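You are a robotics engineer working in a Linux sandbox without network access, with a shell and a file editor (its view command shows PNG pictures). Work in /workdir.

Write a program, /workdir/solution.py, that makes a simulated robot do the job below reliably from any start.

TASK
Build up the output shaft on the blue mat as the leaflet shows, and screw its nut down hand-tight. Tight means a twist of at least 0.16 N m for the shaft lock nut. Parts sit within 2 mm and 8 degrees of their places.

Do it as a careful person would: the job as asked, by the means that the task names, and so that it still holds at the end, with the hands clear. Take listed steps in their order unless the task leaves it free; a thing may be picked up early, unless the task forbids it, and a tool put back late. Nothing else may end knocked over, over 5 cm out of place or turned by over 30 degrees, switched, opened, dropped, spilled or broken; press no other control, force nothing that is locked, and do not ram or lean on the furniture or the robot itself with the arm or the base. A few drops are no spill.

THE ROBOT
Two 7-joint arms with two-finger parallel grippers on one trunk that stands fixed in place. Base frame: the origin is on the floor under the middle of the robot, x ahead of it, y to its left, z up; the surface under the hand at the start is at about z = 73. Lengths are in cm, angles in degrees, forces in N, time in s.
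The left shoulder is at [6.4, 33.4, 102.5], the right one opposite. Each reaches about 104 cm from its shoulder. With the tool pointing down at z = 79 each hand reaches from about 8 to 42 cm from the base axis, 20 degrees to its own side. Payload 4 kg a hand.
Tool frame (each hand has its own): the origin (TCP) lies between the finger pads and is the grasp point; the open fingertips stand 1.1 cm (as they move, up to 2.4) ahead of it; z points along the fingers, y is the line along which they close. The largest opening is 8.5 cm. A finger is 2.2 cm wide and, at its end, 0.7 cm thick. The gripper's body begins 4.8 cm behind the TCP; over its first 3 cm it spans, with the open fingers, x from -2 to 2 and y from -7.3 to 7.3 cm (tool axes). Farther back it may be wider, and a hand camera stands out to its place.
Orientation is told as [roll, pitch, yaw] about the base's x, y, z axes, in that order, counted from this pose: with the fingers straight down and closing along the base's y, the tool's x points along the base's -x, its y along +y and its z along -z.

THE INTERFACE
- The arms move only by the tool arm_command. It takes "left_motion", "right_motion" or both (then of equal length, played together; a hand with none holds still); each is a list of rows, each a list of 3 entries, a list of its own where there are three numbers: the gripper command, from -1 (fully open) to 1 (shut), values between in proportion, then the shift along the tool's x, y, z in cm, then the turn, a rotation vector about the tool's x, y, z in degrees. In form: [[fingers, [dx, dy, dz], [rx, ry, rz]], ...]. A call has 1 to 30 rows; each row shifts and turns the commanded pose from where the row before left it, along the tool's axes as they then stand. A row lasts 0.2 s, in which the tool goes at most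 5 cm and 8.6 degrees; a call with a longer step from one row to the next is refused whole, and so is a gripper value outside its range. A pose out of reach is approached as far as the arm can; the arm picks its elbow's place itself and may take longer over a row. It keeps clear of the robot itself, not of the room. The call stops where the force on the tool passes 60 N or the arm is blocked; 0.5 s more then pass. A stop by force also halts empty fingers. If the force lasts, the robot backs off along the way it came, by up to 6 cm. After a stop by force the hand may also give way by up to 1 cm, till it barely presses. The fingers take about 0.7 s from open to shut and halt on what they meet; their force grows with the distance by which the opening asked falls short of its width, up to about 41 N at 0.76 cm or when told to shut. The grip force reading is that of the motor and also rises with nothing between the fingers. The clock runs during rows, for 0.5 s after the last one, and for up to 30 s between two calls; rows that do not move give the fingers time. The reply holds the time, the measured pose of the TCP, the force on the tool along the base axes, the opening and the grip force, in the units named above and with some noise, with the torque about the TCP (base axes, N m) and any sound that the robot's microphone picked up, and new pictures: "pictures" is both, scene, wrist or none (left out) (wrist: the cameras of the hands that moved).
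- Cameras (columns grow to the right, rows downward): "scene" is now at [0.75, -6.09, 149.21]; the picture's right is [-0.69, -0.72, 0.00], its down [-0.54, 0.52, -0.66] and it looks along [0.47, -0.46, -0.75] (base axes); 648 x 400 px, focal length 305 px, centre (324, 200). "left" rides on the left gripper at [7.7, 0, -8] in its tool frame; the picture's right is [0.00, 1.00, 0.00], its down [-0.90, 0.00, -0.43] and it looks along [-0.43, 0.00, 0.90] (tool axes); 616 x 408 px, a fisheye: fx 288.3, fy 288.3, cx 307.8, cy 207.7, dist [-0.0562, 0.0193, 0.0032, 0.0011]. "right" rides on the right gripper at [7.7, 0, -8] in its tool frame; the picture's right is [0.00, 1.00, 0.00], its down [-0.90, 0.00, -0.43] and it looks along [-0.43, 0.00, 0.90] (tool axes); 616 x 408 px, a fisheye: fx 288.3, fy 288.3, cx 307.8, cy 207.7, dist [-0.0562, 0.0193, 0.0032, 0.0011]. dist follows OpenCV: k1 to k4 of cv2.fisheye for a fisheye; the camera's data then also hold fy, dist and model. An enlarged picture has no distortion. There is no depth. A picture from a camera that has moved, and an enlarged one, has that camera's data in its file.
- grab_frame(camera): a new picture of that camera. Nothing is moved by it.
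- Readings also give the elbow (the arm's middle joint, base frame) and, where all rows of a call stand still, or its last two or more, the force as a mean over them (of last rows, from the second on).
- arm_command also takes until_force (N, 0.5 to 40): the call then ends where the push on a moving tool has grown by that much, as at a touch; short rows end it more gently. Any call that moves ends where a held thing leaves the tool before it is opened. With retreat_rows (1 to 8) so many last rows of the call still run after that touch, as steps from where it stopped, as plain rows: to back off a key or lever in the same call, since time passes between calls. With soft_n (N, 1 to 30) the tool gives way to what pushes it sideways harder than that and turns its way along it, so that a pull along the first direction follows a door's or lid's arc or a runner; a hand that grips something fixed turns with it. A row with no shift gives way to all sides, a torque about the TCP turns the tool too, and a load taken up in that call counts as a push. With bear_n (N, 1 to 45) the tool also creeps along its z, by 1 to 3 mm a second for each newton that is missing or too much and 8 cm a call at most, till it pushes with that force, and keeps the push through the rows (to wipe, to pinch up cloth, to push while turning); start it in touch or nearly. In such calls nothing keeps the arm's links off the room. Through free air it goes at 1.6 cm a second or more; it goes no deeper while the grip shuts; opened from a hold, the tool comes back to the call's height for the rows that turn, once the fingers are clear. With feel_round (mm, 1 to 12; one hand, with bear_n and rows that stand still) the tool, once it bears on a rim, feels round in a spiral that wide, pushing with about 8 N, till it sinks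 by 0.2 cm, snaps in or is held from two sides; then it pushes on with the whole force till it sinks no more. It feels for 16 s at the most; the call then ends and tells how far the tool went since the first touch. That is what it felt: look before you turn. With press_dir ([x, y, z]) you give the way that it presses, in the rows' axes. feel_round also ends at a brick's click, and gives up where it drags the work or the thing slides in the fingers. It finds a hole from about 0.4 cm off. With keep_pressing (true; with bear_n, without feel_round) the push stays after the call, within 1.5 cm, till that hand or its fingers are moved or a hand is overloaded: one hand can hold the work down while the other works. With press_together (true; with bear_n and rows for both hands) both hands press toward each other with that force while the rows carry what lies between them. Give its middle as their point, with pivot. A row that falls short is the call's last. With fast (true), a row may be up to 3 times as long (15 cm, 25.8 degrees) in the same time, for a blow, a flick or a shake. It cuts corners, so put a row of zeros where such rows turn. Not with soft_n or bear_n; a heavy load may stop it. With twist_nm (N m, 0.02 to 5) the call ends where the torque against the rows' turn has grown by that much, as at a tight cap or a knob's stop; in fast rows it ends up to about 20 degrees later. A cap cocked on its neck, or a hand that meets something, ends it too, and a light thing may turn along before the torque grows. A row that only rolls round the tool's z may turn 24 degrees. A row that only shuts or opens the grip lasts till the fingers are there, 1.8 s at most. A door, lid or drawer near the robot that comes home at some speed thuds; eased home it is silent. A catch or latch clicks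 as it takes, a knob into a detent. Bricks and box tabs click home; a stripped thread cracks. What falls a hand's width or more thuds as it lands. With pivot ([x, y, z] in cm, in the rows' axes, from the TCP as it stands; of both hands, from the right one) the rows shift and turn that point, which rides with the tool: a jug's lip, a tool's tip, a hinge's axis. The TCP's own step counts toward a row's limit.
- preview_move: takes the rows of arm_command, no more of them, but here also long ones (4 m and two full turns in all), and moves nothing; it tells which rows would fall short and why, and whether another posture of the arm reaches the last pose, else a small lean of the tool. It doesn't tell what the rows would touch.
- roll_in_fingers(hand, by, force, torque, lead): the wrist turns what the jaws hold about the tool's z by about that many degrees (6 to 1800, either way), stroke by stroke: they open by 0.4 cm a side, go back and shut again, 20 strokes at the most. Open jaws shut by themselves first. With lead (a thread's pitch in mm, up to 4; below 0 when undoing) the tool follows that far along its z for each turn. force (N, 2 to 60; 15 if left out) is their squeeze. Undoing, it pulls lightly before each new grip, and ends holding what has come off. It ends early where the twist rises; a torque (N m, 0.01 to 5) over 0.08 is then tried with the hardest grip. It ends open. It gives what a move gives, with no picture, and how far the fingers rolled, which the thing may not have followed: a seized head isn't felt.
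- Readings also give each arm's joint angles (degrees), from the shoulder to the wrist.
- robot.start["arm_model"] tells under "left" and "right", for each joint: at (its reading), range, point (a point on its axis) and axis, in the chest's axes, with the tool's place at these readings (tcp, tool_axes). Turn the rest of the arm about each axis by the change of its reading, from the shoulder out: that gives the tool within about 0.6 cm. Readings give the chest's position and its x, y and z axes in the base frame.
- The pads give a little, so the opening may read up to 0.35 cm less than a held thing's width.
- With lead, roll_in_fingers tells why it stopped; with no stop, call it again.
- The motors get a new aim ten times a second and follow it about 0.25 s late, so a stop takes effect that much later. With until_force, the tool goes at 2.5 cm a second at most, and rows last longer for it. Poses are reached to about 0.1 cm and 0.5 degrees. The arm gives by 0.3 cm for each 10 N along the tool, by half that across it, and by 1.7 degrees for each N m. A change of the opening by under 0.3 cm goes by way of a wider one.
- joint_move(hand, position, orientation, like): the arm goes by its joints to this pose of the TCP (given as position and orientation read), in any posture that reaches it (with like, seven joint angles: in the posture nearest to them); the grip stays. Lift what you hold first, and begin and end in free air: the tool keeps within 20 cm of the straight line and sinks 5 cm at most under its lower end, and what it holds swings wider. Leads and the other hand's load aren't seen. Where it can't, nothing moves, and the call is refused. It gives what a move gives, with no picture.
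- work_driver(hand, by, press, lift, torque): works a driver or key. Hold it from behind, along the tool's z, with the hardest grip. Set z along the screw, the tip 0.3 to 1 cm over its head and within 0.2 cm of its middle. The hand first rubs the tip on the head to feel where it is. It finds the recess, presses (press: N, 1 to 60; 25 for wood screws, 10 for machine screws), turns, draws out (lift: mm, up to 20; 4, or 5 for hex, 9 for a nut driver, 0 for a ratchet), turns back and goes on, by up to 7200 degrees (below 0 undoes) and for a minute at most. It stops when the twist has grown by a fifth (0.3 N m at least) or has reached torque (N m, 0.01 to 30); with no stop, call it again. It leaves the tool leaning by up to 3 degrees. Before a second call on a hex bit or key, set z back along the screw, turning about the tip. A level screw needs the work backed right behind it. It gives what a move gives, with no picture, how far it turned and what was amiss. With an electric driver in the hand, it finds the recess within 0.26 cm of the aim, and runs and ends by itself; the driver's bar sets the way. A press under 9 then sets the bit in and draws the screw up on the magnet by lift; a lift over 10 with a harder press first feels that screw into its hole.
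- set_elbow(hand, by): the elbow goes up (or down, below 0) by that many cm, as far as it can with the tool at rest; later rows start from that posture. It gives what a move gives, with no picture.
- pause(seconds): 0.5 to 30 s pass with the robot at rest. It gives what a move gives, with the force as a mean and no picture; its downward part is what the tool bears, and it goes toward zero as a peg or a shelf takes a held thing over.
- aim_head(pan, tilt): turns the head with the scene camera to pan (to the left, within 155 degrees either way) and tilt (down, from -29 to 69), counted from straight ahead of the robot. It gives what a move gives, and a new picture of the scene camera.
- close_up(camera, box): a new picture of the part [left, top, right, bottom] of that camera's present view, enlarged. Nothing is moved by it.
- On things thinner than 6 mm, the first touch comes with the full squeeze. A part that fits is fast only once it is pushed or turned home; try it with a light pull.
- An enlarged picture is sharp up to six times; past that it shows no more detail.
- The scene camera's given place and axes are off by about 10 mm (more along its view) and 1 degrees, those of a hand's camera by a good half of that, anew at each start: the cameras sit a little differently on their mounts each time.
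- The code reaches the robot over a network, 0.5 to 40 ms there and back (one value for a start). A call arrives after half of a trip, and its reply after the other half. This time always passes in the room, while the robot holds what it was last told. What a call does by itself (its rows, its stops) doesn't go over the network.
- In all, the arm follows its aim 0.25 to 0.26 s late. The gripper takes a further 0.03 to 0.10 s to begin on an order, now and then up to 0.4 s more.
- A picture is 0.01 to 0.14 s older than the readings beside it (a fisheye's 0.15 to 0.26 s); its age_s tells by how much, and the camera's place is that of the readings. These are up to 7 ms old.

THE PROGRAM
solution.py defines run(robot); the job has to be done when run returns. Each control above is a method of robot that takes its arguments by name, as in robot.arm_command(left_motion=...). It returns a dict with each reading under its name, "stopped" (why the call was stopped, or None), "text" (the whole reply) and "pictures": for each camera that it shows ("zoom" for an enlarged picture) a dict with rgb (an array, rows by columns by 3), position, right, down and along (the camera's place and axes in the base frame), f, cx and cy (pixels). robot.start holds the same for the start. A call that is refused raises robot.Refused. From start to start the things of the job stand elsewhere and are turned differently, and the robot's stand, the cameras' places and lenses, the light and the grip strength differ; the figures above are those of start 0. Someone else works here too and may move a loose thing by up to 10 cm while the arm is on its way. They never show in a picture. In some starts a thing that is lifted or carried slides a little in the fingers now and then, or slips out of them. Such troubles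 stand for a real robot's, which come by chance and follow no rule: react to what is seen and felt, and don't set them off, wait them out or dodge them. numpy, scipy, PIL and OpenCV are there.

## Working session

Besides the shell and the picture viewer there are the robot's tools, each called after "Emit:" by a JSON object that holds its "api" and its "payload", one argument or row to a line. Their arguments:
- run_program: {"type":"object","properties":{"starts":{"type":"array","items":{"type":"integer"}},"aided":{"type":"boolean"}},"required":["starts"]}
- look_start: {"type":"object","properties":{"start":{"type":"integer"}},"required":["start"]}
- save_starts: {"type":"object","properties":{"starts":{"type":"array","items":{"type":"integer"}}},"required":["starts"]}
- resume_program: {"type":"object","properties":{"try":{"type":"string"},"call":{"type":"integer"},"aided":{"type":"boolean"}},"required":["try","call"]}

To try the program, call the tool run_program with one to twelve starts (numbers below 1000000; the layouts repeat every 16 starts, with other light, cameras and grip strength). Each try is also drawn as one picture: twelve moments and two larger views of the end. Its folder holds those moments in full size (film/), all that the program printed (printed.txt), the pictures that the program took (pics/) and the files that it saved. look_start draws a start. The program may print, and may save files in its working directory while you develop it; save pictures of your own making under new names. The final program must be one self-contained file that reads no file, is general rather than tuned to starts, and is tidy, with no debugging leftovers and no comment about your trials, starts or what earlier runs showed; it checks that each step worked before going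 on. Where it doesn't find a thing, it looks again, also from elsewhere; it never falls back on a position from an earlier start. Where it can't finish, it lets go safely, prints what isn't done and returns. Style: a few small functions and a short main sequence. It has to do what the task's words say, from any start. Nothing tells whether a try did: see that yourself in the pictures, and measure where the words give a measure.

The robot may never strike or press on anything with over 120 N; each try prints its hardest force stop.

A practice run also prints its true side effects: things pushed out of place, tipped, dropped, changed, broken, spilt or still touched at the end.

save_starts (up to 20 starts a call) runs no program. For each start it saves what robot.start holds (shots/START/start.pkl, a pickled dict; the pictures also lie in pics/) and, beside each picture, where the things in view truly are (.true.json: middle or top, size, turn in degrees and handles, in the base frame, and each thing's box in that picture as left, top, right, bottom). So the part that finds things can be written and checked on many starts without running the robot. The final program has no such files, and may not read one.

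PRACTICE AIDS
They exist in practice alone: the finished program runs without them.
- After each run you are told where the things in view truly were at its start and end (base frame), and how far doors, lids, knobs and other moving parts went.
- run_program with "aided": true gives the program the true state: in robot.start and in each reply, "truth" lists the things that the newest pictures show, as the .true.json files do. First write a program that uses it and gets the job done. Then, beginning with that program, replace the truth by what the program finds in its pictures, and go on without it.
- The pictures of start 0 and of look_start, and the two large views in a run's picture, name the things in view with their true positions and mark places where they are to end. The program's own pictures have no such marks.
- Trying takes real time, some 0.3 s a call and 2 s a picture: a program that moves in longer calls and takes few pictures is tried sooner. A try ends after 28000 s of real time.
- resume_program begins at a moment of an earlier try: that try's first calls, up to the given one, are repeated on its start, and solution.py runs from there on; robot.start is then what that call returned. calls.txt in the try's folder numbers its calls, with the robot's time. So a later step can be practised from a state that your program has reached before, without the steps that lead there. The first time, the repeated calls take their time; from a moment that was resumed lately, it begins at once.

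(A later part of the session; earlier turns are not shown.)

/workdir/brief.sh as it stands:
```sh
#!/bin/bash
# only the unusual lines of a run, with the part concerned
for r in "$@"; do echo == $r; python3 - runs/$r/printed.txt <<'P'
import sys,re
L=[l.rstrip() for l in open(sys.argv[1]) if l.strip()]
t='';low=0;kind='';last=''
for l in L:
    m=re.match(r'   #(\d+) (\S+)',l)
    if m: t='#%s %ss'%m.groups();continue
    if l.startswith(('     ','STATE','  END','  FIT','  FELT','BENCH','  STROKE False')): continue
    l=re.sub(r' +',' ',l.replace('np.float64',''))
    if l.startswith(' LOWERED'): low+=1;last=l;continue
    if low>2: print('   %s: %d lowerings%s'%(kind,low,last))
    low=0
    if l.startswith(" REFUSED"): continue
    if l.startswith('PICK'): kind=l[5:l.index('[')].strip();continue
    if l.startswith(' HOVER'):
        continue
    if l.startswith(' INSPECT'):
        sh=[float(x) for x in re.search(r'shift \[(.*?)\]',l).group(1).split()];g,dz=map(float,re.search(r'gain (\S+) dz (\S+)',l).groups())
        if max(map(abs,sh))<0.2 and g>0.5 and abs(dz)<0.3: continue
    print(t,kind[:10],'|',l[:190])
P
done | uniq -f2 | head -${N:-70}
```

Emit:
{"api": "run_program", "payload": {
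  "starts": [10,16,17,18]
}}

```text
start 10: the program ran to its end; ended at 1261 s after 763 calls; force stops 0; side effects: none; picture: runs/035_start10/film.png
truly, at the start (base frame, cm): shaft bearing cone middle [64.4, 20.8, 73.8], turned -108.0 degrees; bronze thrust ring middle [69.5, -30.5, 73.4], turned -95.0 degrees; needle cage middle [54.0, 31.4, 74.1], turned 70.0 degrees; red-marked gear middle [57.8, 0.9, 74.1], turned 164.0 degrees; brass synchro ring middle [57.9, -21.1, 73.4], turned 28.0 degrees; dark synchro hub middle [56.7, 19.5, 73.8], turned -162.0 degrees; grooved shift sleeve middle [67.7, -13.7, 73.8], turned 160.0 degrees; needle cage middle [76.4, -25.8, 74.1], turned -91.0 degrees; brass synchro ring middle [76.0, 27.8, 73.4], turned -159.0 degrees; blue-marked gear middle [58.2, -8.3, 74.1], turned 28.0 degrees; wide black distance ring middle [71.7, 17.1, 73.4], turned 122.0 degrees; green-marked gear middle [67.3, -22.6, 73.7], turned 18.0 degrees; bright distance collar middle [78.9, -35.2, 73.5], turned -150.0 degrees; yellow-marked gear middle [66.0, 9.0, 73.7], turned 22.0 degrees; white-marked gear middle [68.3, 28.5, 73.7], turned 67.0 degrees; shaft bearing cone middle [76.1, -15.5, 73.8], turned 143.0 degrees
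truly, at the end (base frame, cm): shaft bearing cone middle [69.5, -2.0, 77.8], turned -139.0 degrees; bronze thrust ring middle [69.5, -2.0, 93.7], turned -60.0 degrees; red-marked gear middle [69.5, -2.0, 80.6], turned 159.0 degrees; brass synchro ring middle [69.5, -2.0, 81.3], turned 63.0 degrees; grooved shift sleeve middle [69.5, -2.1, 82.5], turned 165.0 degrees; brass synchro ring middle [69.6, -2.0, 83.7], turned 172.0 degrees; blue-marked gear middle [69.6, -2.0, 84.4], turned 37.0 degrees; wide black distance ring middle [69.5, -2.0, 85.9], turned 102.0 degrees; green-marked gear middle [69.5, -2.0, 87.0], turned 89.0 degrees; bright distance collar middle [69.5, -2.0, 88.3], turned -114.0 degrees; yellow-marked gear middle [69.5, -2.0, 89.5], turned 30.0 degrees; white-marked gear middle [69.5, -2.0, 90.9], turned 31.0 degrees; shaft bearing cone middle [69.5, -2.0, 92.5], turned 153.0 degrees; shaft lock nut middle [69.5, -2.0, 94.9], turned 86.0 degrees; folded blue work t-shirt middle [48.7, 59.1, 75.9], turned -89.0 degrees; folded blue work t-shirt middle [49.5, 58.2, 73.9], turned -91.0 degrees
-0.1, -1.0, 0.3] T [-0.05, -0.02, 0.02] gap 8.54 q [-32, 12, 1, 73, 0, 94, 3]  
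   #751 1246.2 jointl  p [63.71, 21.9, 109.58] F [0.1, -0.2, -0.4] T [0.02, 0.01, 0.0] gap 8.54 q [12, 30, 0, 58, 3, 80, -12]  
   #754 1250.2 jointl  p [39.97, 55.02, 115.02] F [0.3, 0.5, -0.4] T [-0.01, 0.01, -0.01] gap 8.54 q [-31, 12, 3, 73, -1, 94, 4]  
   #755 1254.1 jointr  p [51.67, -2.04, 109.61] F [0.1, 0.1, -0.2] T [0.0, -0.02, 0.02] gap 8.54 q [37, 26, -2, 64, 9, 80, -40]  
SURVEY 0 of 1 
     fallen part [ 94.27 -22.17  73.01] -0.79 
     fallen part [ 90.82 -22.32  73.01] -0.93 
     fallen part [ 88.42 -27.27  73.01] -1.52 
     fallen part [88.12 23.73 73.01] -1.48 
     fallen part [ 89.17 -31.92  73.01] -1.74
the lock nut is nowhere to be seen
   #761 1261.3 jointr  p [40.03, -55.05, 115.05] F [1.3, -0.3, -0.8] T [-0.01, 0.01, 0.0] gap 8.54 q [-33, 13, 1, 73, 0, 94, 4]  
Not done: lock nut

start 16: the program ran to its end; ended at 1000 s after 578 calls; force stops 0; side effects: none; picture: runs/035_start16/film.png
truly, at the start (base frame, cm): shaft bearing cone middle [61.8, -34.3, 73.8], turned 142.0 degrees; bronze thrust ring middle [28.0, -70.6, 73.4], turned -176.0 degrees; needle cage middle [60.3, -19.9, 74.1], turned 5.0 degrees; red-marked gear middle [53.6, -39.2, 74.1], turned 154.0 degrees; brass synchro ring middle [25.9, -59.8, 73.4], turned -11.0 degrees; dark synchro hub middle [53.4, -25.3, 73.8], turned 172.0 degrees; grooved shift sleeve middle [36.8, -57.5, 73.8], turned 128.0 degrees; needle cage middle [40.4, -74.4, 74.1], turned -164.0 degrees; brass synchro ring middle [72.4, -32.8, 73.4], turned -133.0 degrees; blue-marked gear middle [36.1, -44.7, 74.1], turned 10.0 degrees; wide black distance ring middle [66.8, -40.1, 73.4], turned 47.0 degrees; green-marked gear middle [29.2, -50.3, 73.7], turned -45.0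 degrees; bright distance collar middle [34.3, -65.8, 73.5], turned 123.0 degrees; yellow-marked gear middle [44.9, -33.7, 73.7], turned -40.0 degrees; white-marked gear middle [65.9, -25.8, 73.7], turned 36.0 degrees; shaft bearing cone middle [42.9, -65.4, 73.8], turned 77.0 degrees
truly, at the end (base frame, cm): shaft bearing cone middle [47.7, -50.6, 77.8], turned 98.0 degrees; bronze thrust ring middle [47.8, -50.5, 79.1], turned -130.0 degrees; needle cage middle [47.8, -50.5, 80.6], turned -36.0 degrees; red-marked gear middle [47.8, -50.5, 80.6], turned 140.0 degrees; brass synchro ring middle [47.7, -50.6, 83.7], turned -11.0 degrees; dark synchro hub middle [47.8, -50.5, 82.5], turned 165.0 degrees; grooved shift sleeve middle [47.8, -50.5, 82.5], turned 138.0 degrees; needle cage middle [47.7, -50.6, 84.4], turned -134.0 degrees; brass synchro ring middle [47.8, -50.4, 81.3], turned 152.0 degrees; blue-marked gear middle [47.7, -50.6, 84.4], turned -14.0 degrees; wide black distance ring middle [47.8, -50.5, 85.9], turned 17.0 degrees; green-marked gear middle [47.7, -50.5, 87.0], turned -15.0 degrees; bright distance collar middle [47.7, -50.5, 88.3], turned 133.0 degrees; yellow-marked gear middle [47.7, -50.5, 89.5], turned -75.0 degrees; white-marked gear middle [47.7, -50.5, 90.9], turned -15.0 degrees; shaft bearing cone middle [47.8, -50.5, 92.5], turned 128.0 degrees
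 21, -12]  
   #572 991.1 arm_cr  p [47.12, -50.07, 97.09] F [0.1, -1.3, -0.4] T [0.01, -0.01, 0.22] gap 3.0 q [34, 11, 58, 124, -4, 21, -12]  
   #573 991.8 arm_cr  p [47.13, -50.06, 97.09] F [1.1, 0.2, -0.5] T [-0.02, 0.02, 0.26] gap 3.0 q [35, 11, 58, 124, -4, 21, -13]  
   #574 992.5 arm_cr  p [47.13, -50.06, 97.09] F [0.3, -1.2, -1.1] T [-0.04, 0.02, 0.54] gap 3.0 q [35, 11, 59, 124, -3, 21, -13]  
  STROKE True z 21.26 twist 0.35 foot [-0.05  0.02 21.28]
   #576 995.2 arm_cr  p [47.15, -50.05, 97.1] F [0.5, -0.3, 0.1] T [-0.01, 0.02, 0.0] gap 4.53 q [36, 11, 59, 123, -4, 22, -14]  
   #577 996.1 arm_cr  p [46.98, -50.17, 105.9] F [-1.3, 0.2, 0.8] T [0.0, -0.02, 0.0] gap 4.53 q [53, -1, 68, 113, 18, 41, -33]  
   #578 1000.5 jointr  p [40.05, -55.02, 115.03] F [1.3, -0.3, -0.6] T [0.0, 0.07, -0.03] gap 4.53 q [-33, 13, 0, 73, 0, 95, 3]  
The shaft is built up and its nut is tight.

start 17: the program ran to its end; ended at 1000 s after 696 calls; force stops 0; side effects: none; picture: runs/035_start17/film.png
truly, at the start (base frame, cm): shaft bearing cone middle [64.2, 19.7, 73.8], turned -168.0 degrees; bronze thrust ring middle [70.9, -37.1, 73.4], turned -80.0 degrees; needle cage middle [57.7, 29.6, 74.1], turned 69.0 degrees; red-marked gear middle [56.9, 1.1, 74.1], turned 163.0 degrees; brass synchro ring middle [61.0, -25.9, 73.4], turned 12.0 degrees; dark synchro hub middle [56.4, 17.9, 73.8], turned -160.0 degrees; grooved shift sleeve middle [68.3, -14.3, 73.8], turned 164.0 degrees; needle cage middle [74.5, -24.7, 74.1], turned -87.0 degrees; brass synchro ring middle [76.0, 27.8, 73.4], turned -106.0 degrees; blue-marked gear middle [57.8, -8.3, 74.1], turned 30.0 degrees; wide black distance ring middle [75.2, 14.5, 73.4], turned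 98.0 degrees; green-marked gear middle [68.4, -22.7, 73.7], turned -3.0 degrees; bright distance collar middle [77.3, -34.1, 73.5], turned -157.0 degrees; yellow-marked gear middle [64.7, 12.0, 73.7], turned 9.0 degrees; white-marked gear middle [66.4, 29.4, 73.7], turned 88.0 degrees; shaft bearing cone middle [76.6, -14.0, 73.8], turned 136.0 degrees
truly, at the end (base frame, cm): shaft bearing cone middle [69.5, -2.0, 77.8], turned 167.0 degrees; red-marked gear middle [69.5, -1.9, 80.6], turned 160.0 degrees; brass synchro ring middle [69.5, -1.9, 81.3], turned 27.0 degrees; grooved shift sleeve middle [69.5, -2.0, 82.5], turned 173.0 degrees; brass synchro ring middle [69.5, -2.0, 83.7], turned -136.0 degrees; blue-marked gear middle [69.6, -2.0, 84.4], turned 32.0 degrees; wide black distance ring middle [69.5, -2.0, 85.9], turned 67.0 degrees; green-marked gear middle [69.5, -2.0, 87.0], turned 31.0 degrees; bright distance collar middle [69.5, -2.0, 88.3], turned -115.0 degrees; yellow-marked gear middle [64.7, 12.0, 73.7], turned 9.0 degrees; white-marked gear middle [66.4, 29.4, 73.7], turned 88.0 degrees; shaft bearing cone middle [76.6, -14.0, 73.8], turned 136.0 degrees; bronze thrust ring middle [60.9, -33.7, 73.4], turned -68.0 degrees; shaft lock nut middle [77.8, 7.4, 73.6], turned 45.0 degrees; folded blue work t-shirt middle [48.7, 59.1, 75.9], turned -89.0 degrees; folded blue work t-shirt middle [49.5, 58.2, 73.9], turned -91.0 degrees
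8, 0.9] T [0.0, 0.04, 0.01] gap 8.52 q [38, 26, 0, 64, 8, 80, -39]  
SURVEY 5 of 6 
     yellow-marked gear [64.68 11.96 72.99] 3.47 
     white-marked gear [66.48 29.38 72.99] 2.52 
     lock nut [77.86  7.34 72.99] 1.81 
     fallen part [ 99.69 -26.23  72.99] -1.59 
     bronze thrust ring [ 60.94 -33.78  72.99] 3.10 
     fallen part [ 93.39 -15.73  72.99] -0.89 
     fallen part [ 89.19 -16.18  72.99] -0.88 
     bearing cone [ 76.53 -14.05  72.99] 3.28 
     fallen part [ 87.39 -21.28  72.99] -1.10 
     fallen part [ 87.99 -26.08  72.99] -1.74 
     fallen part [ 88.74 -30.73  72.99] -1.76
the bright distance collar is nowhere to be seen
   #696 999.6 jointr  p [39.93, -55.01, 115.03] F [0.1, 0.1, -0.2] T [-0.05, 0.01, -0.01] gap 8.52 q [-32, 12, 2, 73, 0, 94, 4]  
Not done: bright distance collar, yellow-marked gear, white-marked gear, bearing cone, bronze thrust ring, lock nut

start 18: the program ran to its end; ended at 313 s after 189 calls; force stops 0; side effects: none; picture: runs/035_start18/film.png
truly, at the start (base frame, cm): shaft bearing cone middle [58.6, -39.8, 73.8], turned -161.0 degrees; bronze thrust ring middle [25.8, -73.9, 73.4], turned -146.0 degrees; needle cage middle [60.5, -19.1, 74.1], turned 40.0 degrees; red-marked gear middle [39.7, -41.1, 74.1], turned 168.0 degrees; brass synchro ring middle [22.6, -57.9, 73.4], turned 10.0 degrees; dark synchro hub middle [52.1, -25.1, 73.8], turned 163.0 degrees; grooved shift sleeve middle [37.4, -57.9, 73.8], turned 118.0 degrees; needle cage middle [36.4, -72.7, 74.1], turned -171.0 degrees; brass synchro ring middle [70.6, -34.7, 73.4], turned -148.0 degrees; blue-marked gear middle [31.1, -49.9, 74.1], turned 14.0 degrees; wide black distance ring middle [66.5, -43.0, 73.4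], turned 39.0 degrees; green-marked gear middle [30.2, -64.6, 73.7], turned -25.0 degrees; bright distance collar middle [33.3, -81.1, 73.5], turned 158.0 degrees; yellow-marked gear middle [46.4, -30.1, 73.7], turned -44.0 degrees; white-marked gear middle [62.7, -30.5, 73.7], turned 39.0 degrees; shaft bearing cone middle [44.9, -64.4, 73.8], turned 119.0 degrees
truly, at the end (base frame, cm): shaft bearing cone middle [58.6, -39.8, 73.8], turned -161.0 degrees; bronze thrust ring middle [25.8, -73.9, 73.4], turned -146.0 degrees; needle cage middle [60.5, -19.1, 74.1], turned 40.0 degrees; red-marked gear middle [39.7, -41.1, 74.1], turned 168.0 degrees; brass synchro ring middle [22.6, -57.9, 73.4], turned 10.0 degrees; dark synchro hub middle [52.1, -25.1, 73.8], turned 163.0 degrees; grooved shift sleeve middle [37.4, -57.9, 73.8], turned 118.0 degrees; needle cage middle [36.4, -72.7, 74.1], turned -171.0 degrees; brass synchro ring middle [70.6, -34.7, 73.4], turned -148.0 degrees; blue-marked gear middle [31.1, -49.9, 74.1], turned 14.0 degrees; wide black distance ring middle [66.5, -43.0, 73.4], turned 39.0 degrees; green-marked gear middle [30.2, -64.6, 73.7], turned -25.0 degrees; bright distance collar middle [33.3, -81.1, 73.5], turned 158.0 degrees; yellow-marked gear middle [46.4, -30.1, 73.7], turned -44.0 degrees; white-marked gear middle [62.7, -30.5, 73.7], turned 39.0 degrees; shaft bearing cone middle [44.9, -64.4, 73.8], turned 119.0 degrees
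52.02, 99.59] F [1.2, 0.2, -0.2] T [-0.01, 0.04, 0.01] gap 8.51 q [-80, 56, -59, 77, -8, 83, 107]  
  END (np.float32(42.37972), array([ 48.24, -50.05,  95.44]))
  FIT (array([-0.42,  0.43, -0.46, -0.17, -0.29,  0.12]), array([ 47.7 , -50.59,  95.48]), array([0., 0., 0.]))
the end of the shaft is hard to see
   #188 307.8 arm_cr  p [46.49, -52.17, 105.84] F [-0.5, 0.1, -0.5] T [0.04, -0.01, 0.02] gap 8.51 q [-80, 52, -60, 72, -10, 90, 103]  
   #189 313.5 jointr  p [39.97, -54.99, 114.99] F [-0.6, 0.5, -0.9] T [0.01, -0.01, 0.03] gap 8.51 q [-33, 12, 0, 73, 0, 94, 3]  
Not done: bearing cone, bronze thrust ring, needle cage, red-marked gear, brass synchro ring, dark synchro hub, shift sleeve, needle cage, brass synchro ring, blue-marked gear, black distance ring, green-marked gear, bright distance collar, yellow-marked gear, white-marked gear, bearing cone, bronze thrust ring, lock nut
```

```bash
cd /workdir && N=60 ./brief.sh 035_start10; N=60 ./brief.sh 035_start17; grep -v '^   #' runs/035_start18/printed.txt | grep -v '^$' | cut -c1-200 | head -50
```

```text
== 035_start10
#33 63.9s  | SURVEY 18 of 18
#171 284.5s dark synch | the right arm fell short of its aim (stopped in row 18 (right hand): the held thing left the tool; the commanded pose is now the measured one)
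#172 285.2s dark synch | the right arm fell short of its aim (stopped (right hand): the held thing left the tool; the commanded pose is now the measured one)
#174 291.6s dark synch | SURVEY 13 of 13
#357 583.1s green-mark | the left arm fell short of its aim (stopped (left hand): the held thing left the tool; the commanded pose is now the measured one)
#363 596.4s green-mark | FEEL green-marked gear 13.3 False
#367 608.1s green-mark | SURVEY 7 of 7
#387 632.6s green-mark | the right arm fell short of its aim (stopped in row 8 (right hand): the held thing left the tool; the commanded pose is now the measured one)
#391 643.7s green-mark | SURVEY 7 of 7
#480 773.4s white-mark |  INSPECT [69.68 -2.11 96.74] shift [ 0.19 -0.03 0. ] phase -25.3 gain 0.93 dz 0.36 mid z 97.44 []
#540 864.6s lock nut |  INSPECT [75.19 8.72 77.07] shift [0. 0. 0.] phase 19.4 gain 1.21 dz -0.82 mid z 77.72 []
#540 864.6s lock nut | the lock nut sits badly in the fingers
#540 864.6s lock nut | FREE [70.26 12.18 75.81] 0.0 [ -0.13 37.29 -45.75 68.37 47.9 62.82 -48.3 ]
#550 893.5s lock nut | SURVEY 1 of 1
#564 912.9s lock nut |  INSPECT [70.85 12.14 76.98] shift [-0.05 -0.06 0. ] phase 28.8 gain 1.30 dz -0.35 mid z 77.63 []
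#660 1111.6s lock nut | row 1 steps farther than a row can; nothing moved
#661 1112.9s lock nut | it found no way there; nothing moved
#667 1127.2s lock nut | FEEL lock nut 21.2 False
#683 1155.0s lock nut | SURVEY 0 of 1
#683 1155.0s lock nut | the lock nut is nowhere to be seen
#701 1180.0s lock nut | SURVEY 0 of 1
#701 1180.0s lock nut | the lock nut is nowhere to be seen
#719 1204.2s lock nut | SURVEY 0 of 1
#719 1204.2s lock nut | the lock nut is nowhere to be seen
#737 1229.1s lock nut | SURVEY 0 of 1
#737 1229.1s lock nut | the lock nut is nowhere to be seen
#755 1254.1s lock nut | SURVEY 0 of 1
#755 1254.1s lock nut | the lock nut is nowhere to be seen
#761 1261.3s lock nut | Not done: lock nut
== 035_start17
#33 63.4s  | SURVEY 18 of 18
#287 472.1s blue-marke | the left arm fell short of its aim (stopped in row 15 (left hand): the held thing left the tool; the commanded pose is now the measured one)
#292 486.4s blue-marke | SURVEY 9 of 9
#341 556.4s black dist |  INSPECT [69.57 -2.13 96.8 ] shift [0.05 0.05 0. ] phase -10.0 gain 0.61 dz -0.40 mid z 97.20 []
#385 624.2s bright dis |  INSPECT [69.29 -2.04 96.82] shift [-0.27 0.03 0. ] phase -10.0 gain 0.73 dz -0.26 mid z 97.37 []
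   bright distance collar: 15 lowerings LOWERED [ 0.01 0.09 15.03]
#429 683.4s bright dis | the bright distance collar does not go down to its seat
#437 698.7s bright dis | FEEL bright distance collar 14.7 False
#466 738.9s bright dis | SURVEY 5 of 6
#466 738.9s bright dis | the bright distance collar is nowhere to be seen
#502 780.1s bright dis | SURVEY 5 of 6
#502 780.1s bright dis | the bright distance collar is nowhere to be seen
#538 822.5s bright dis | SURVEY 5 of 6
#538 822.5s bright dis | the bright distance collar is nowhere to be seen
#574 864.0s bright dis | SURVEY 5 of 6
#574 864.0s bright dis | the bright distance collar is nowhere to be seen
#610 905.8s bright dis | SURVEY 5 of 6
#610 905.8s bright dis | the bright distance collar is nowhere to be seen
#649 947.8s bright dis | SURVEY 5 of 6
#649 947.8s bright dis | the bright distance collar is nowhere to be seen
#685 988.4s bright dis | SURVEY 5 of 6
#685 988.4s bright dis | the bright distance collar is nowhere to be seen
#696 999.6s bright dis | Not done: bright distance collar, yellow-marked gear, white-marked gear, bearing cone, bronze thrust ring, lock nut
BENCH [ 47.8  -51.42  73.  ] -44.99999999999999 (array([ 56. , -62.4,  73.5]), np.float64(21.165277613144198), np.float64(-43.99999999999999)) (np.float64(-35.00177973445784), np.float64(35.1078576201
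STATE 4 {'done': 0, 'base': [47.80122375488281, -51.41783142089844, 73.0], 'heading': -44.99999999999999, 'leaflet': [[55.99740224979127, -62.398568257100116, 73.5], 21.165277613144198, -43.9999999999
  END (np.float32(105.07185), array([ 46.81, -50.76,  95.6 ]))
  FIT (array([-0.09, -0.01, -0.02,  0.  , -0.04,  0.01]), array([ 46.91, -50.83,  95.59]), array([0.]))
  END (np.float32(24.635225), array([ 46.97, -50.95,  95.59]))
  END (np.float32(115.13598), array([ 47.06, -50.87,  95.59]))
  FIT (array([-0.08, -0.14, -0.26, -0.08, -0.18,  0.01]), array([ 47.01, -50.93,  95.4 ]), array([0., 0.]))
  END (np.float32(12.214464), array([ 47.91, -51.9 ,  95.4 ]))
  END (np.float32(25.399326), array([ 46.53, -49.55,  95.4 ]))
  END (np.float32(28.3546), array([ 48.24, -50.07,  95.4 ]))
the end of the shaft is hard to see
STATE 27 {'done': 0, 'base': [47.80122375488281, -51.41783142089844, 73.0], 'heading': -44.99999999999999, 'leaflet': [[55.99740224979127, -62.398568257100116, 73.5], 21.165277613144198, -43.999999999
  END (np.float32(113.7817), array([ 47.01, -50.91,  95.6 ]))
  FIT (array([-0.09, -0.01, -0.02, -0.  , -0.04,  0.01]), array([ 46.92, -50.85,  95.59]), array([0.]))
  END (np.float32(27.825811), array([ 46.95, -50.94,  95.59]))
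  END (np.float32(104.03956), array([ 47.04, -50.84,  95.59]))
  FIT (array([-0.09, -0.11, -0.19, -0.22, -0.13, -0.12]), array([ 47.02, -50.85,  95.45]), array([0., 0.]))
  END (np.float32(12.732471), array([ 48.29, -50.07,  95.45]))
  END (np.float32(26.251133), array([ 46.51, -49.53,  95.45]))
  END (np.float32(81.45534), array([ 48.29, -50.07,  95.45]))
  FIT (array([-0.45,  0.42, -0.42, -0.33, -0.28, -0.02]), array([ 47.72, -50.58,  95.5 ]), array([0., 0., 0.]))
the end of the shaft is hard to see
STATE 50 {'done': 0, 'base': [47.80122375488281, -51.41783142089844, 73.0], 'heading': -44.99999999999999, 'leaflet': [[55.99740224979127, -62.398568257100116, 73.5], 21.165277613144198, -43.999999999
  END (np.float32(104.8642), array([ 47.71, -50.52,  95.6 ]))
  FIT (array([-0.09, -0.01, -0.02,  0.  , -0.04,  0.01]), array([ 46.93, -50.82,  95.59]), array([0.]))
  END (np.float32(27.879639), array([ 46.96, -50.94,  95.59]))
  END (np.float32(108.9442), array([ 47.05, -50.87,  95.59]))
  FIT (array([-0.08, -0.11, -0.21, -0.02, -0.14,  0.05]), array([ 47.  , -50.92,  95.43]), array([0., 0.]))
  END (np.float32(11.413659), array([ 47.94, -51.88,  95.43]))
  END (np.float32(26.070541), array([ 46.43, -49.59,  95.43]))
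  END (np.float32(29.493372), array([ 48.23, -50.07,  95.43]))
the end of the shaft is hard to see
STATE 73 {'done': 0, 'base': [47.80122375488281, -51.41783142089844, 73.0], 'heading': -44.99999999999999, 'leaflet': [[55.99740224979127, -62.398568257100116, 73.5], 21.165277613144198, -43.999999999
  END (np.float32(112.11416), array([ 46.98, -50.91,  95.6 ]))
  FIT (array([-0.09, -0.01, -0.02,  0.  , -0.04,  0.01]), array([ 46.92, -50.84,  95.59]), array([0.]))
  END (np.float32(24.479107), array([ 46.98, -50.92,  95.59]))
  END (np.float32(109.62185), array([ 47.06, -50.87,  95.59]))
  FIT (array([-0.08, -0.12, -0.23, -0.1 , -0.16, -0.02]), array([ 47.01, -50.92,  95.42]), array([0., 0.]))
  END (np.float32(12.156805), array([ 47.93, -51.89,  95.42]))
  END (np.float32(23.331556), array([ 48.05, -50.42,  95.42]))
  END (np.float32(39.65715), array([ 48.24, -50.06,  95.42]))
the end of the shaft is hard to see
STATE 96 {'done': 0, 'base': [47.80122375488281, -51.41783142089844, 73.0], 'heading': -44.99999999999999, 'leaflet': [[55.99740224979127, -62.398568257100116, 73.5], 21.165277613144198, -43.999999999
  END (np.float32(113.99901), array([ 46.98, -50.88,  95.6 ]))
  FIT (array([-0.09, -0.01, -0.02, -0.  , -0.04,  0.01]), array([ 46.9 , -50.85,  95.59]), array([0.]))
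  END (np.float32(27.516304), array([ 46.96, -50.91,  95.59]))
  END (np.float32(110.59909), array([ 47.02, -50.85,  95.59]))
  FIT (array([-0.09, -0.11, -0.2 , -0.15, -0.13, -0.07]), array([ 46.99, -50.88,  95.44]), array([0., 0.]))
  END (np.float32(11.588421), array([ 47.9 , -51.88,  95.44]))
  END (np.float32(25.48255), array([ 48.02, -50.44,  95.44]))
```

```bash
cd /workdir && ls runs/035_start18/pics | head -30; cat mont.py; grep -n -A28 '^   #640 ' runs/035_start10/printed.txt | cut -c1-260; echo ...;  grep -A22 '^   #656 ' runs/035_start10/printed.txt | cut -c1-260
```

```text
000_left.json
000_left.png
000_right.json
000_right.png
000_scene.json
000_scene.png
006_right.json
006_right.png
012_zoom.json
012_zoom.png
015_zoom.json
015_zoom.png
019_zoom.json
019_zoom.png
025_zoom.json
025_zoom.png
028_zoom.json
028_zoom.png
032_zoom.json
032_zoom.png
039_zoom.json
039_zoom.png
042_zoom.json
042_zoom.png
046_zoom.json
046_zoom.png
052_zoom.json
052_zoom.png
055_zoom.json
055_zoom.png
import sys,cv2,numpy as np
def mont(ims,cols,out=None,scale=1):
    ims=[cv2.imread(i) if isinstance(i,str) else i for i in ims]
    if scale!=1: ims=[cv2.resize(i,None,fx=scale,fy=scale,interpolation=cv2.INTER_AREA if scale<1 else cv2.INTER_CUBIC) for i in ims]
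    h=max(i.shape[0] for i in ims);w=max(i.shape[1] for i in ims)
    rows=(len(ims)+cols-1)//cols
    M=np.zeros((rows*h,cols*w,3),np.uint8)
    for k,i in enumerate(ims):
        if i.ndim==2: i=np.dstack([i]*3)
        M[k//cols*h:k//cols*h+i.shape[0],k%cols*w:k%cols*w+i.shape[1]]=i
    if out: cv2.imwrite(out,M)
    return M
if __name__=='__main__':
    mont(sys.argv[4:],int(sys.argv[2]),sys.argv[1],float(sys.argv[3]))
739:   #640 1070.4 arm_cl  p [68.95, -2.28, 97.48] F [0.1, 0.2, 0.0] T [0.03, 0.02, -0.01] gap 4.44 q [48, 52, 22, 46, 10, 69, -64]  
740-   #641 1071.2 jointl  p [68.93, -2.34, 97.43] F [-0.2, 0.4, 0.8] T [-0.02, -0.03, 0.01] gap 4.44 q [48, 53, 22, 46, 10, 69, -64]  
741-   #642 1072.5 arm_cl  p [68.9, -2.27, 97.46] F [-1.8, 1.9, 0.0] T [0.01, 0.06, -0.02] gap 2.98 q [48, 53, 22, 46, 10, 69, -64]  
742-   #643 1076.3 arm_cl {'twist_nm': 0.15} p [69.57, -1.37, 97.42] F [-0.2, 2.5, -0.6] T [0.05, 0.16, -0.02] gap 2.98 q [9, 63, -38, 28, 5, 83, 71]  
743-  STROKE False z 21.59 twist -0.02 foot [-0.06  0.05 21.56]
744-   #644 1077.5 arm_cl  p [69.66, -1.42, 97.48] F [0.4, 0.8, -1.4] T [-0.01, -0.05, 0.01] gap 4.44 q [9, 63, -37, 28, 5, 84, 71]  
745-   #645 1081.0 arm_cl  p [68.92, -2.4, 97.39] F [0.3, -0.4, -0.3] T [0.03, -0.01, 0.0] gap 4.39 q [48, 53, 22, 46, 9, 68, -64]  
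746-   #646 1081.8 jointl  p [68.85, -2.28, 97.39] F [0.0, -0.1, -0.5] T [-0.01, 0.01, 0.01] gap 4.47 q [48, 52, 22, 47, 10, 68, -64]  
747-   #647 1082.9 arm_cl  p [68.87, -2.29, 97.46] F [-0.3, 0.7, 1.2] T [0.05, -0.02, 0.03] gap 3.0 q [48, 52, 22, 47, 10, 68, -64]  
748-   #648 1086.4 arm_cl {'twist_nm': 0.15} p [69.57, -1.35, 97.41] F [-3.9, 4.0, 1.6] T [0.13, 0.11, -0.01] gap 3.0 q [9, 63, -37, 28, 4, 84, 71]  
749-  STROKE False z 21.54 twist 0.02 foot [-0.07  0.08 21.55]
750-   #649 1088.0 arm_cl  p [69.57, -1.35, 97.41] F [0.4, -0.8, -0.5] T [0.02, 0.02, -0.04] gap 4.43 q [9, 63, -37, 28, 4, 84, 71]  
751-   #650 1092.3 arm_cl  p [68.94, -2.23, 97.25] F [0.0, 0.3, -0.4] T [0.0, -0.02, -0.04] gap 4.41 q [48, 53, 22, 46, 9, 69, -64]  
752-   #651 1093.8 jointl  p [68.94, -2.34, 97.42] F [0.2, 0.2, -0.3] T [-0.02, 0.0, 0.01] gap 4.43 q [48, 53, 22, 46, 9, 69, -64]  
753-   #652 1095.2 arm_cl  p [68.9, -2.28, 97.32] F [-1.2, 1.6, -0.2] T [0.04, 0.03, 0.01] gap 3.0 q [48, 53, 22, 46, 9, 69, -64]  
754-   #653 1098.9 arm_cl {'twist_nm': 0.15} p [69.58, -1.37, 97.28] F [-3.2, 1.7, -0.1] T [0.04, 0.06, 0.02] gap 3.0 q [9, 63, -37, 28, 4, 84, 71]  
755-  STROKE False z 21.49 twist 0.04 foot [-0.06  0.06 21.42]
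756-   #654 1100.5 arm_cl  p [69.58, -1.37, 97.29] F [-0.1, -0.2, -0.6] T [0.01, -0.01, -0.03] gap 4.43 q [9, 63, -37, 28, 4, 84, 71]  
757-   #655 1104.0 arm_cl  p [68.87, -2.23, 97.23] F [0.3, 0.0, 0.6] T [0.02, -0.01, -0.03] gap 4.43 q [48, 52, 23, 47, 9, 68, -63]  
758-   #656 1104.8 jointl  p [68.87, -2.35, 97.31] F [-0.3, 0.2, 0.6] T [0.02, 0.01, -0.02] gap 4.43 q [48, 53, 23, 46, 9, 68, -63]  
759-   #657 1105.9 arm_cl  p [68.85, -2.3, 97.31] F [-2.0, 0.9, -0.2] T [0.01, 0.03, 0.02] gap 2.99 q [48, 53, 23, 46, 9, 68, -63]  
760-   #658 1109.7 arm_cl {'twist_nm': 0.15} p [69.55, -1.33, 97.25] F [0.9, 0.6, -0.8] T [0.01, 0.01, -0.08] gap 2.99 q [8, 62, -36, 30, 4, 82, 70] stopped in row 15 (left hand): the torque grew by the amount asked; the commanded pose is now the measured one 
761-   #659 1110.4 arm_cl  p [69.56, -1.33, 97.25] F [-2.5, 1.9, 0.1] T [-0.01, -0.04, 0.22] gap 2.99 q [9, 63, -36, 28, 4, 83, 71]  
762-  STROKE False z 21.44 twist 0.24 foot [-0.07  0.11 21.39]
763-   #660 1111.6 arm_cl  p [69.59, -1.41, 97.26] F [0.0, -0.1, -0.5] T [-0.01, -0.02, -0.02] gap 4.46 q [9, 63, -36, 28, 4, 84, 71]  
764-  REFUSED arm_command row 1 steps farther than a row can; nothing moved
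765-row 1 steps farther than a row can; nothing moved
766-   #661 1112.9 arm_cl  p [69.65, -1.43, 103.88] F [0.4, 0.5, -0.6] T [0.04, 0.03, -0.02] gap 4.46 q [16, 67, -35, 4, 4, 102, 70]  ['left hand out of reach, approached as far as the arm can: row 2 (row 2: joint 4 at its end (1 is at the shoulder); short by 
767-  REFUSED joint_move it found no way there; nothing moved
...
   #656 1104.8 jointl  p [68.87, -2.35, 97.31] F [-0.3, 0.2, 0.6] T [0.02, 0.01, -0.02] gap 4.43 q [48, 53, 23, 46, 9, 68, -63]  
   #657 1105.9 arm_cl  p [68.85, -2.3, 97.31] F [-2.0, 0.9, -0.2] T [0.01, 0.03, 0.02] gap 2.99 q [48, 53, 23, 46, 9, 68, -63]  
   #658 1109.7 arm_cl {'twist_nm': 0.15} p [69.55, -1.33, 97.25] F [0.9, 0.6, -0.8] T [0.01, 0.01, -0.08] gap 2.99 q [8, 62, -36, 30, 4, 82, 70] stopped in row 15 (left hand): the torque grew by the amount asked; the commanded pose is now the measured one 
   #659 1110.4 arm_cl  p [69.56, -1.33, 97.25] F [-2.5, 1.9, 0.1] T [-0.01, -0.04, 0.22] gap 2.99 q [9, 63, -36, 28, 4, 83, 71]  
  STROKE False z 21.44 twist 0.24 foot [-0.07  0.11 21.39]
   #660 1111.6 arm_cl  p [69.59, -1.41, 97.26] F [0.0, -0.1, -0.5] T [-0.01, -0.02, -0.02] gap 4.46 q [9, 63, -36, 28, 4, 84, 71]  
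  REFUSED arm_command row 1 steps farther than a row can; nothing moved
row 1 steps farther than a row can; nothing moved
   #661 1112.9 arm_cl  p [69.65, -1.43, 103.88] F [0.4, 0.5, -0.6] T [0.04, 0.03, -0.02] gap 4.46 q [16, 67, -35, 4, 4, 102, 70]  ['left hand out of reach, approached as far as the arm can: row 2 (row 2: joint 4 at its end (1 is at the shoulder); short by 1.9 
  REFUSED joint_move it found no way there; nothing moved
it found no way there; nothing moved
   #662 1117.1 jointl  p [39.97, 54.99, 115.03] F [-0.3, 0.8, 0.2] T [0.0, 0.02, 0.02] gap 4.46 q [-31, 12, 3, 73, -1, 94, 4]  
   #663 1121.0 jointr  p [69.48, -2.3, 105.93] F [0.3, -0.8, -0.3] T [0.02, 0.04, -0.02] gap 8.48 q [13, 48, -2, 38, -26, 81, 66]  
   #664 1122.0 arm_cr  p [69.44, -2.35, 101.16] F [-1.1, -0.2, -0.7] T [0.03, 0.01, -0.01] gap 2.31 q [13, 48, -3, 47, -26, 73, 70]  
   #665 1123.0 jointr  p [69.42, -2.31, 100.69] F [-0.3, -0.3, -0.9] T [-0.01, 0.0, 0.03] gap 2.31 q [13, 48, -3, 47, -26, 72, 70]  
   #666 1125.7 arm_cr {'until_force': 10} p [69.49, -2.35, 98.09] F [-1.7, -1.4, 6.0] T [0.03, 0.05, 0.0] gap 2.31 q [12, 49, -4, 51, -26, 68, 72]  
   #667 1127.2 arm_cr  p [69.37, -2.35, 98.61] F [1.0, 0.0, -0.4] T [0.03, 0.01, -0.01] gap 2.31 q [13, 49, -4, 51, -26, 69, 72]  
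FEEL lock nut 21.2 False
   #668 1128.3 arm_cr  p [69.37, -2.47, 106.17] F [-0.3, 0.5, -0.7] T [-0.01, 0.01, 0.0] gap 2.31 q [13, 48, -4, 38, -25, 81, 66]  
   #669 1133.8 jointr  p [63.7, -2.13, 109.62] F [0.3, 0.1, -0.2] T [0.02, 0.02, -0.03] gap 2.31 q [32, 44, 3, 34, 4, 92, -29]  
   #670 1135.4 arm_cr  p [63.67, -2.08, 109.61] F [-0.7, 0.2, 0.8] T [0.03, 0.02, 0.01] gap 8.54 q [32, 44, 3, 34, 4, 92, -30]  
   #673 1138.5 jointr  p [63.69, -26.12, 109.63] F [-0.8, -0.4, 0.7] T [0.01, 0.01, -0.01] gap 8.54 q [8, 29, 2, 60, 1, 80, -7]  
   #677 1143.2 jointr  p [40.0, -54.98, 115.05] F [-0.1, 0.6, 0.6] T [-0.01, 0.01, 0.0] gap 8.54 q [-32, 13, 1, 73, 0, 94, 4]  
```

```bash
cd /workdir && grep -A26 '^   #374 ' runs/035_start17/printed.txt | cut -c1-260; echo ...;  grep -A16 '^   #427 ' runs/035_start17/printed.txt | cut -c1-260
```

```text
...
   #427 680.7 arm_cr  p [68.46, -1.88, 90.92] F [2.9, 2.4, -1.8] T [0.04, 0.0, 0.04] gap 2.62 q [50, 46, 11, 92, 83, 34, -124]  
   #428 681.4 jointr  p [68.57, -1.87, 90.92] F [-4.1, 1.6, 0.5] T [0.05, 0.12, 0.01] gap 2.62 q [50, 46, 10, 92, 82, 34, -123]  
   #429 683.4 arm_cr {'until_force': 8} p [68.57, -1.84, 90.45] F [-3.6, 1.4, 0.6] T [0.05, 0.06, 0.01] gap 2.62 q [50, 47, 11, 92, 83, 34, -124] stopped in row 7 (right hand): the force on the tool changed by as much as was asked; the commanded pose now l 
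  LOWERED [ 0.01  0.09 15.03]
the bright distance collar does not go down to its seat
   #430 685.6 arm_cr  p [68.52, -1.75, 90.48] F [0.1, 0.5, -0.2] T [-0.01, 0.04, -0.02] gap 3.91 q [50, 47, 11, 91, 83, 35, -124]  
   #431 687.0 arm_cr  p [69.07, -1.74, 105.83] F [-0.5, -0.4, -0.8] T [-0.01, -0.03, 0.0] gap 3.91 q [44, 34, 2, 81, 64, 45, -93]  
   #432 688.6 jointr  p [68.13, -2.08, 105.96] F [0.2, 0.9, -0.2] T [-0.02, 0.04, -0.01] gap 3.91 q [29, 31, -17, 89, 78, 41, -95]  
   #433 689.5 arm_cr  p [68.1, -1.97, 100.93] F [0.2, 0.3, -0.4] T [0.04, 0.0, 0.03] gap 2.31 q [32, 34, -13, 93, 87, 39, -107]  
   #434 690.3 jointr  p [68.22, -2.08, 100.38] F [-1.1, 0.5, 0.2] T [0.0, 0.0, 0.02] gap 2.31 q [32, 35, -13, 94, 88, 38, -108]  
   #435 696.8 arm_cr {'until_force': 10} p [68.32, -2.06, 91.59] F [0.6, -0.1, -0.1] T [0.05, 0.02, 0.03] gap 2.31 q [33, 43, -10, 98, 104, 38, -128]  
   #436 697.9 arm_cr {'until_force': 10} p [68.33, -2.06, 91.05] F [0.5, 0.4, 3.9] T [-0.02, -0.1, 0.05] gap 2.31 q [33, 44, -10, 98, 106, 39, -130]  
   #437 698.7 arm_cr  p [68.28, -2.13, 91.72] F [-0.3, 0.9, 1.1] T [0.02, 0.0, -0.04] gap 2.31 q [33, 43, -10, 98, 104, 39, -128]  
FEEL bright distance collar 14.7 False
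   #438 700.0 arm_cr  p [68.19, -2.06, 105.97] F [0.9, 0.3, -0.4] T [-0.01, 0.01, -0.01] gap 2.31 q [30, 31, -16, 89, 77, 41, -94]  
   #439 704.3 jointr  p [63.68, -2.12, 109.52] F [-0.1, -0.1, -0.2] T [0.02, -0.01, -0.01] gap 2.31 q [31, 44, -1, 33, 7, 93, -30]  
   #440 705.8 arm_cr  p [63.66, -2.1, 109.56] F [-0.2, -0.3, -1.0] T [0.01, -0.03, 0.01] gap 8.52 q [31, 44, -1, 33, 7, 93, -30]  
```

```bash
cd /workdir && awk '/PICK bright/{f=1} f{print; n++} n>46{exit}' runs/035_start17/printed.txt | cut -c1-200; python3 mont.py /tmp/m.png 3 0.7 runs/035_start18/pics/0{12,15,19,25,28,32}_zoom.png
```

```text
PICK bright distance collar [ 77.3  -34.26  72.99] right 310 [ 19.  41.   0.  68.  60.  63. -95.] clear 4.0
   #371 604.9 jointr  p [76.47, -33.14, 106.01] F [0.4, 0.8, 0.3] T [0.01, 0.0, 0.0] gap 6.61 q [19, 42, 0, 68, 60, 63, -95]  
   #372 607.4 arm_cr  p [76.38, -33.33, 79.34] F [0.6, -0.9, -0.2] T [0.01, 0.03, 0.01] gap 3.88 q [24, 63, 9, 78, 73, 46, -129]  
   #373 608.2 jointr  p [76.49, -33.21, 79.46] F [0.4, -0.1, 0.4] T [-0.01, -0.03, -0.01] gap 3.88 q [25, 63, 10, 78, 72, 45, -128]  
  HOVER [ 77.32 -34.18  72.99] shift [0.02 0.08 0.  ] [(0.58, 'needle c'), (2.99, 'bright d')] []
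   #375 609.4 arm_cr  p [76.5, -33.1, 78.42] F [0.0, -0.1, -1.0] T [0.01, 0.0, -0.01] gap 3.88 q [25, 65, 10, 77, 72, 45, -129]  
   #376 611.1 arm_cr {'until_force': 6} p [76.5, -33.1, 75.52] F [1.3, 0.0, 0.6] T [0.01, -0.03, 0.0] gap 3.88 q [26, 68, 11, 76, 73, 44, -132]  
   #377 611.9 jointr  p [76.5, -33.24, 75.43] F [0.3, 0.0, -0.5] T [0.02, -0.02, -0.01] gap 3.88 q [26, 68, 13, 76, 72, 43, -132]  
   #378 613.0 arm_cr  p [76.5, -33.24, 75.42] F [-0.1, 0.9, 0.1] T [-0.03, -0.05, -0.02] gap 2.62 q [26, 68, 13, 76, 72, 43, -132]  
   #379 614.1 arm_cr  p [76.51, -33.23, 79.49] F [0.9, -0.4, -0.5] T [-0.02, 0.0, -0.01] gap 2.62 q [26, 64, 12, 77, 70, 44, -127]  
   #380 614.9 jointr  p [76.43, -33.18, 79.4] F [0.2, -0.4, -0.8] T [0.0, 0.0, 0.01] gap 2.62 q [26, 64, 13, 78, 69, 43, -127]  
  INSPECT [ 77.25 -34.14  76.97] shift [ 0.   -0.02  0.  ] phase 10.0 gain 0.97 dz 0.07 mid z 77.52 []
   #382 619.1 arm_cr  p [76.52, -33.21, 106.15] F [0.0, 0.0, 0.8] T [0.02, -0.02, 0.03] gap 2.62 q [22, 41, 5, 68, 56, 61, -93]  
   #383 621.7 jointr  p [68.28, -1.94, 106.01] F [0.5, 0.0, 0.7] T [0.03, 0.01, -0.02] gap 2.62 q [44, 34, 1, 82, 65, 46, -94]  
   #384 622.6 arm_cr  p [68.46, -1.87, 99.92] F [0.0, 0.8, 0.4] T [0.01, -0.05, -0.01] gap 2.62 q [46, 38, 5, 87, 71, 41, -105]  
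   #385 624.2 jointr  p [68.32, -1.88, 99.25] F [0.0, 0.3, -0.7] T [0.01, -0.01, 0.01] gap 2.62 q [46, 38, 5, 88, 72, 40, -106]  
  INSPECT [69.29 -2.04 96.82] shift [-0.27  0.03  0.  ] phase -10.0 gain 0.73 dz -0.26 mid z 97.37 []
   #387 625.0 jointr  p [68.58, -1.91, 98.52] F [0.6, -0.5, -0.4] T [-0.01, -0.01, 0.0] gap 2.62 q [46, 39, 5, 88, 73, 40, -107]  
   #388 628.0 arm_cr {'until_force': 8} p [68.55, -1.83, 92.63] F [-0.7, -0.9, -1.0] T [0.0, 0.01, 0.0] gap 2.62 q [49, 44, 9, 91, 80, 36, -119]  
  LOWERED [-0.02  0.09 17.21]
   #389 628.7 jointr  p [68.51, -1.89, 92.76] F [-0.1, 1.3, -1.4] T [0.0, 0.02, 0.01] gap 2.62 q [49, 44, 9, 91, 80, 36, -119]  
   #390 632.5 arm_cr {'until_force': 8} p [68.52, -1.88, 90.45] F [-0.8, 1.6, 1.5] T [0.02, -0.02, 0.02] gap 2.62 q [50, 47, 10, 92, 84, 35, -125] stopped in row 16 (right hand): the force on the tool
  LOWERED [-0.04  0.04 15.03]
   #391 633.4 arm_cr  p [68.49, -1.88, 90.99] F [0.7, 3.1, -1.3] T [0.02, -0.01, 0.03] gap 2.62 q [49, 46, 10, 92, 83, 35, -124]  
   #392 634.1 jointr  p [68.5, -1.87, 91.02] F [-0.6, 0.2, -0.1] T [0.04, 0.03, -0.01] gap 2.62 q [50, 46, 10, 92, 83, 35, -124]  
   #393 636.3 arm_cr {'until_force': 8} p [68.51, -1.8, 90.44] F [-1.2, 0.3, 1.2] T [-0.01, -0.01, 0.03] gap 2.62 q [50, 47, 10, 92, 84, 35, -125] stopped in row 8 (right hand): the force on the tool 
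  LOWERED [-0.04  0.12 15.02]
   #394 637.2 arm_cr  p [68.49, -1.84, 91.05] F [1.1, -0.3, -1.2] T [0.0, 0.01, 0.02] gap 2.62 q [49, 46, 10, 91, 82, 35, -122]  
   #395 637.9 jointr  p [68.5, -1.88, 91.01] F [-1.2, 1.9, -0.6] T [0.05, 0.01, 0.02] gap 2.62 q [49, 46, 10, 91, 82, 35, -123]  
   #396 640.1 arm_cr {'until_force': 8} p [68.48, -1.9, 90.44] F [-0.4, 2.7, -1.2] T [0.01, -0.03, 0.05] gap 2.62 q [50, 46, 11, 92, 84, 35, -125] stopped in row 7 (right hand): the force on the tool 
  LOWERED [-0.08  0.03 15.02]
   #397 641.1 arm_cr  p [68.54, -1.89, 90.86] F [-2.6, 3.4, -1.2] T [0.05, 0.09, 0.02] gap 2.62 q [49, 46, 10, 92, 83, 35, -124]  
   #398 641.8 jointr  p [68.53, -1.89, 90.87] F [-2.3, 1.2, -0.3] T [0.01, 0.04, 0.06] gap 2.62 q [50, 46, 10, 92, 83, 35, -124]  
   #399 643.9 arm_cr {'until_force': 8} p [68.53, -1.87, 90.42] F [-0.7, -0.2, -0.3] T [0.0, 0.0, -0.03] gap 2.62 q [50, 47, 10, 91, 83, 35, -124] stopped in row 7 (right hand): the force on the tool 
  LOWERED [-0.03  0.05 15.  ]
   #400 644.8 arm_cr  p [68.54, -1.81, 90.93] F [-2.6, 0.3, -1.0] T [0.01, 0.08, -0.03] gap 2.62 q [49, 46, 10, 91, 82, 36, -122]  
   #401 646.3 jointr  p [68.47, -1.89, 90.98] F [2.7, 2.0, 0.7] T [0.04, -0.06, 0.01] gap 2.62 q [50, 46, 10, 92, 83, 35, -124]  
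   #402 648.1 arm_cr {'until_force': 8} p [68.48, -1.87, 90.45] F [1.6, 2.1, -0.2] T [0.06, -0.04, 0.03] gap 2.62 q [50, 47, 10, 92, 83, 35, -124] stopped in row 7 (right hand): the force on the tool 
  LOWERED [-0.08  0.04 15.03]
   #403 649.1 arm_cr  p [68.46, -1.85, 90.92] F [2.7, 3.3, -1.1] T [0.04, -0.02, 0.03] gap 2.62 q [50, 46, 10, 92, 82, 35, -123]  
   #404 649.8 jointr  p [68.54, -1.88, 90.85] F [-1.6, 2.5, 1.8] T [0.02, 0.01, 0.04] gap 2.62 q [49, 46, 10, 91, 82, 35, -123]  
   #405 652.0 arm_cr {'until_force': 8} p [68.52, -1.85, 90.45] F [-2.6, 2.2, 0.7] T [0.01, 0.03, 0.04] gap 2.62 q [50, 47, 11, 92, 84, 35, -125] stopped in row 7 (right hand): the force on the tool c
  LOWERED [-0.03  0.07 15.03]
   #406 652.9 arm_cr  p [68.56, -1.86, 90.82] F [-2.6, 1.8, -0.6] T [0.02, 0.03, 0.04] gap 2.62 q [49, 46, 10, 91, 82, 35, -122]  
   #407 654.4 jointr  p [68.54, -1.79, 90.79] F [-0.9, -1.3, 0.2] T [-0.06, 0.03, -0.02] gap 2.62 q [49, 46, 10, 91, 82, 35, -123]  
   #408 656.2 arm_cr {'until_force': 8} p [68.55, -1.78, 90.45] F [-2.9, -1.8, 0.5] T [-0.05, 0.06, -0.05] gap 2.62 q [50, 47, 10, 91, 82, 35, -124] stopped in row 6 (right hand): the force on the too
  LOWERED [-0.01  0.13 15.03]
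```

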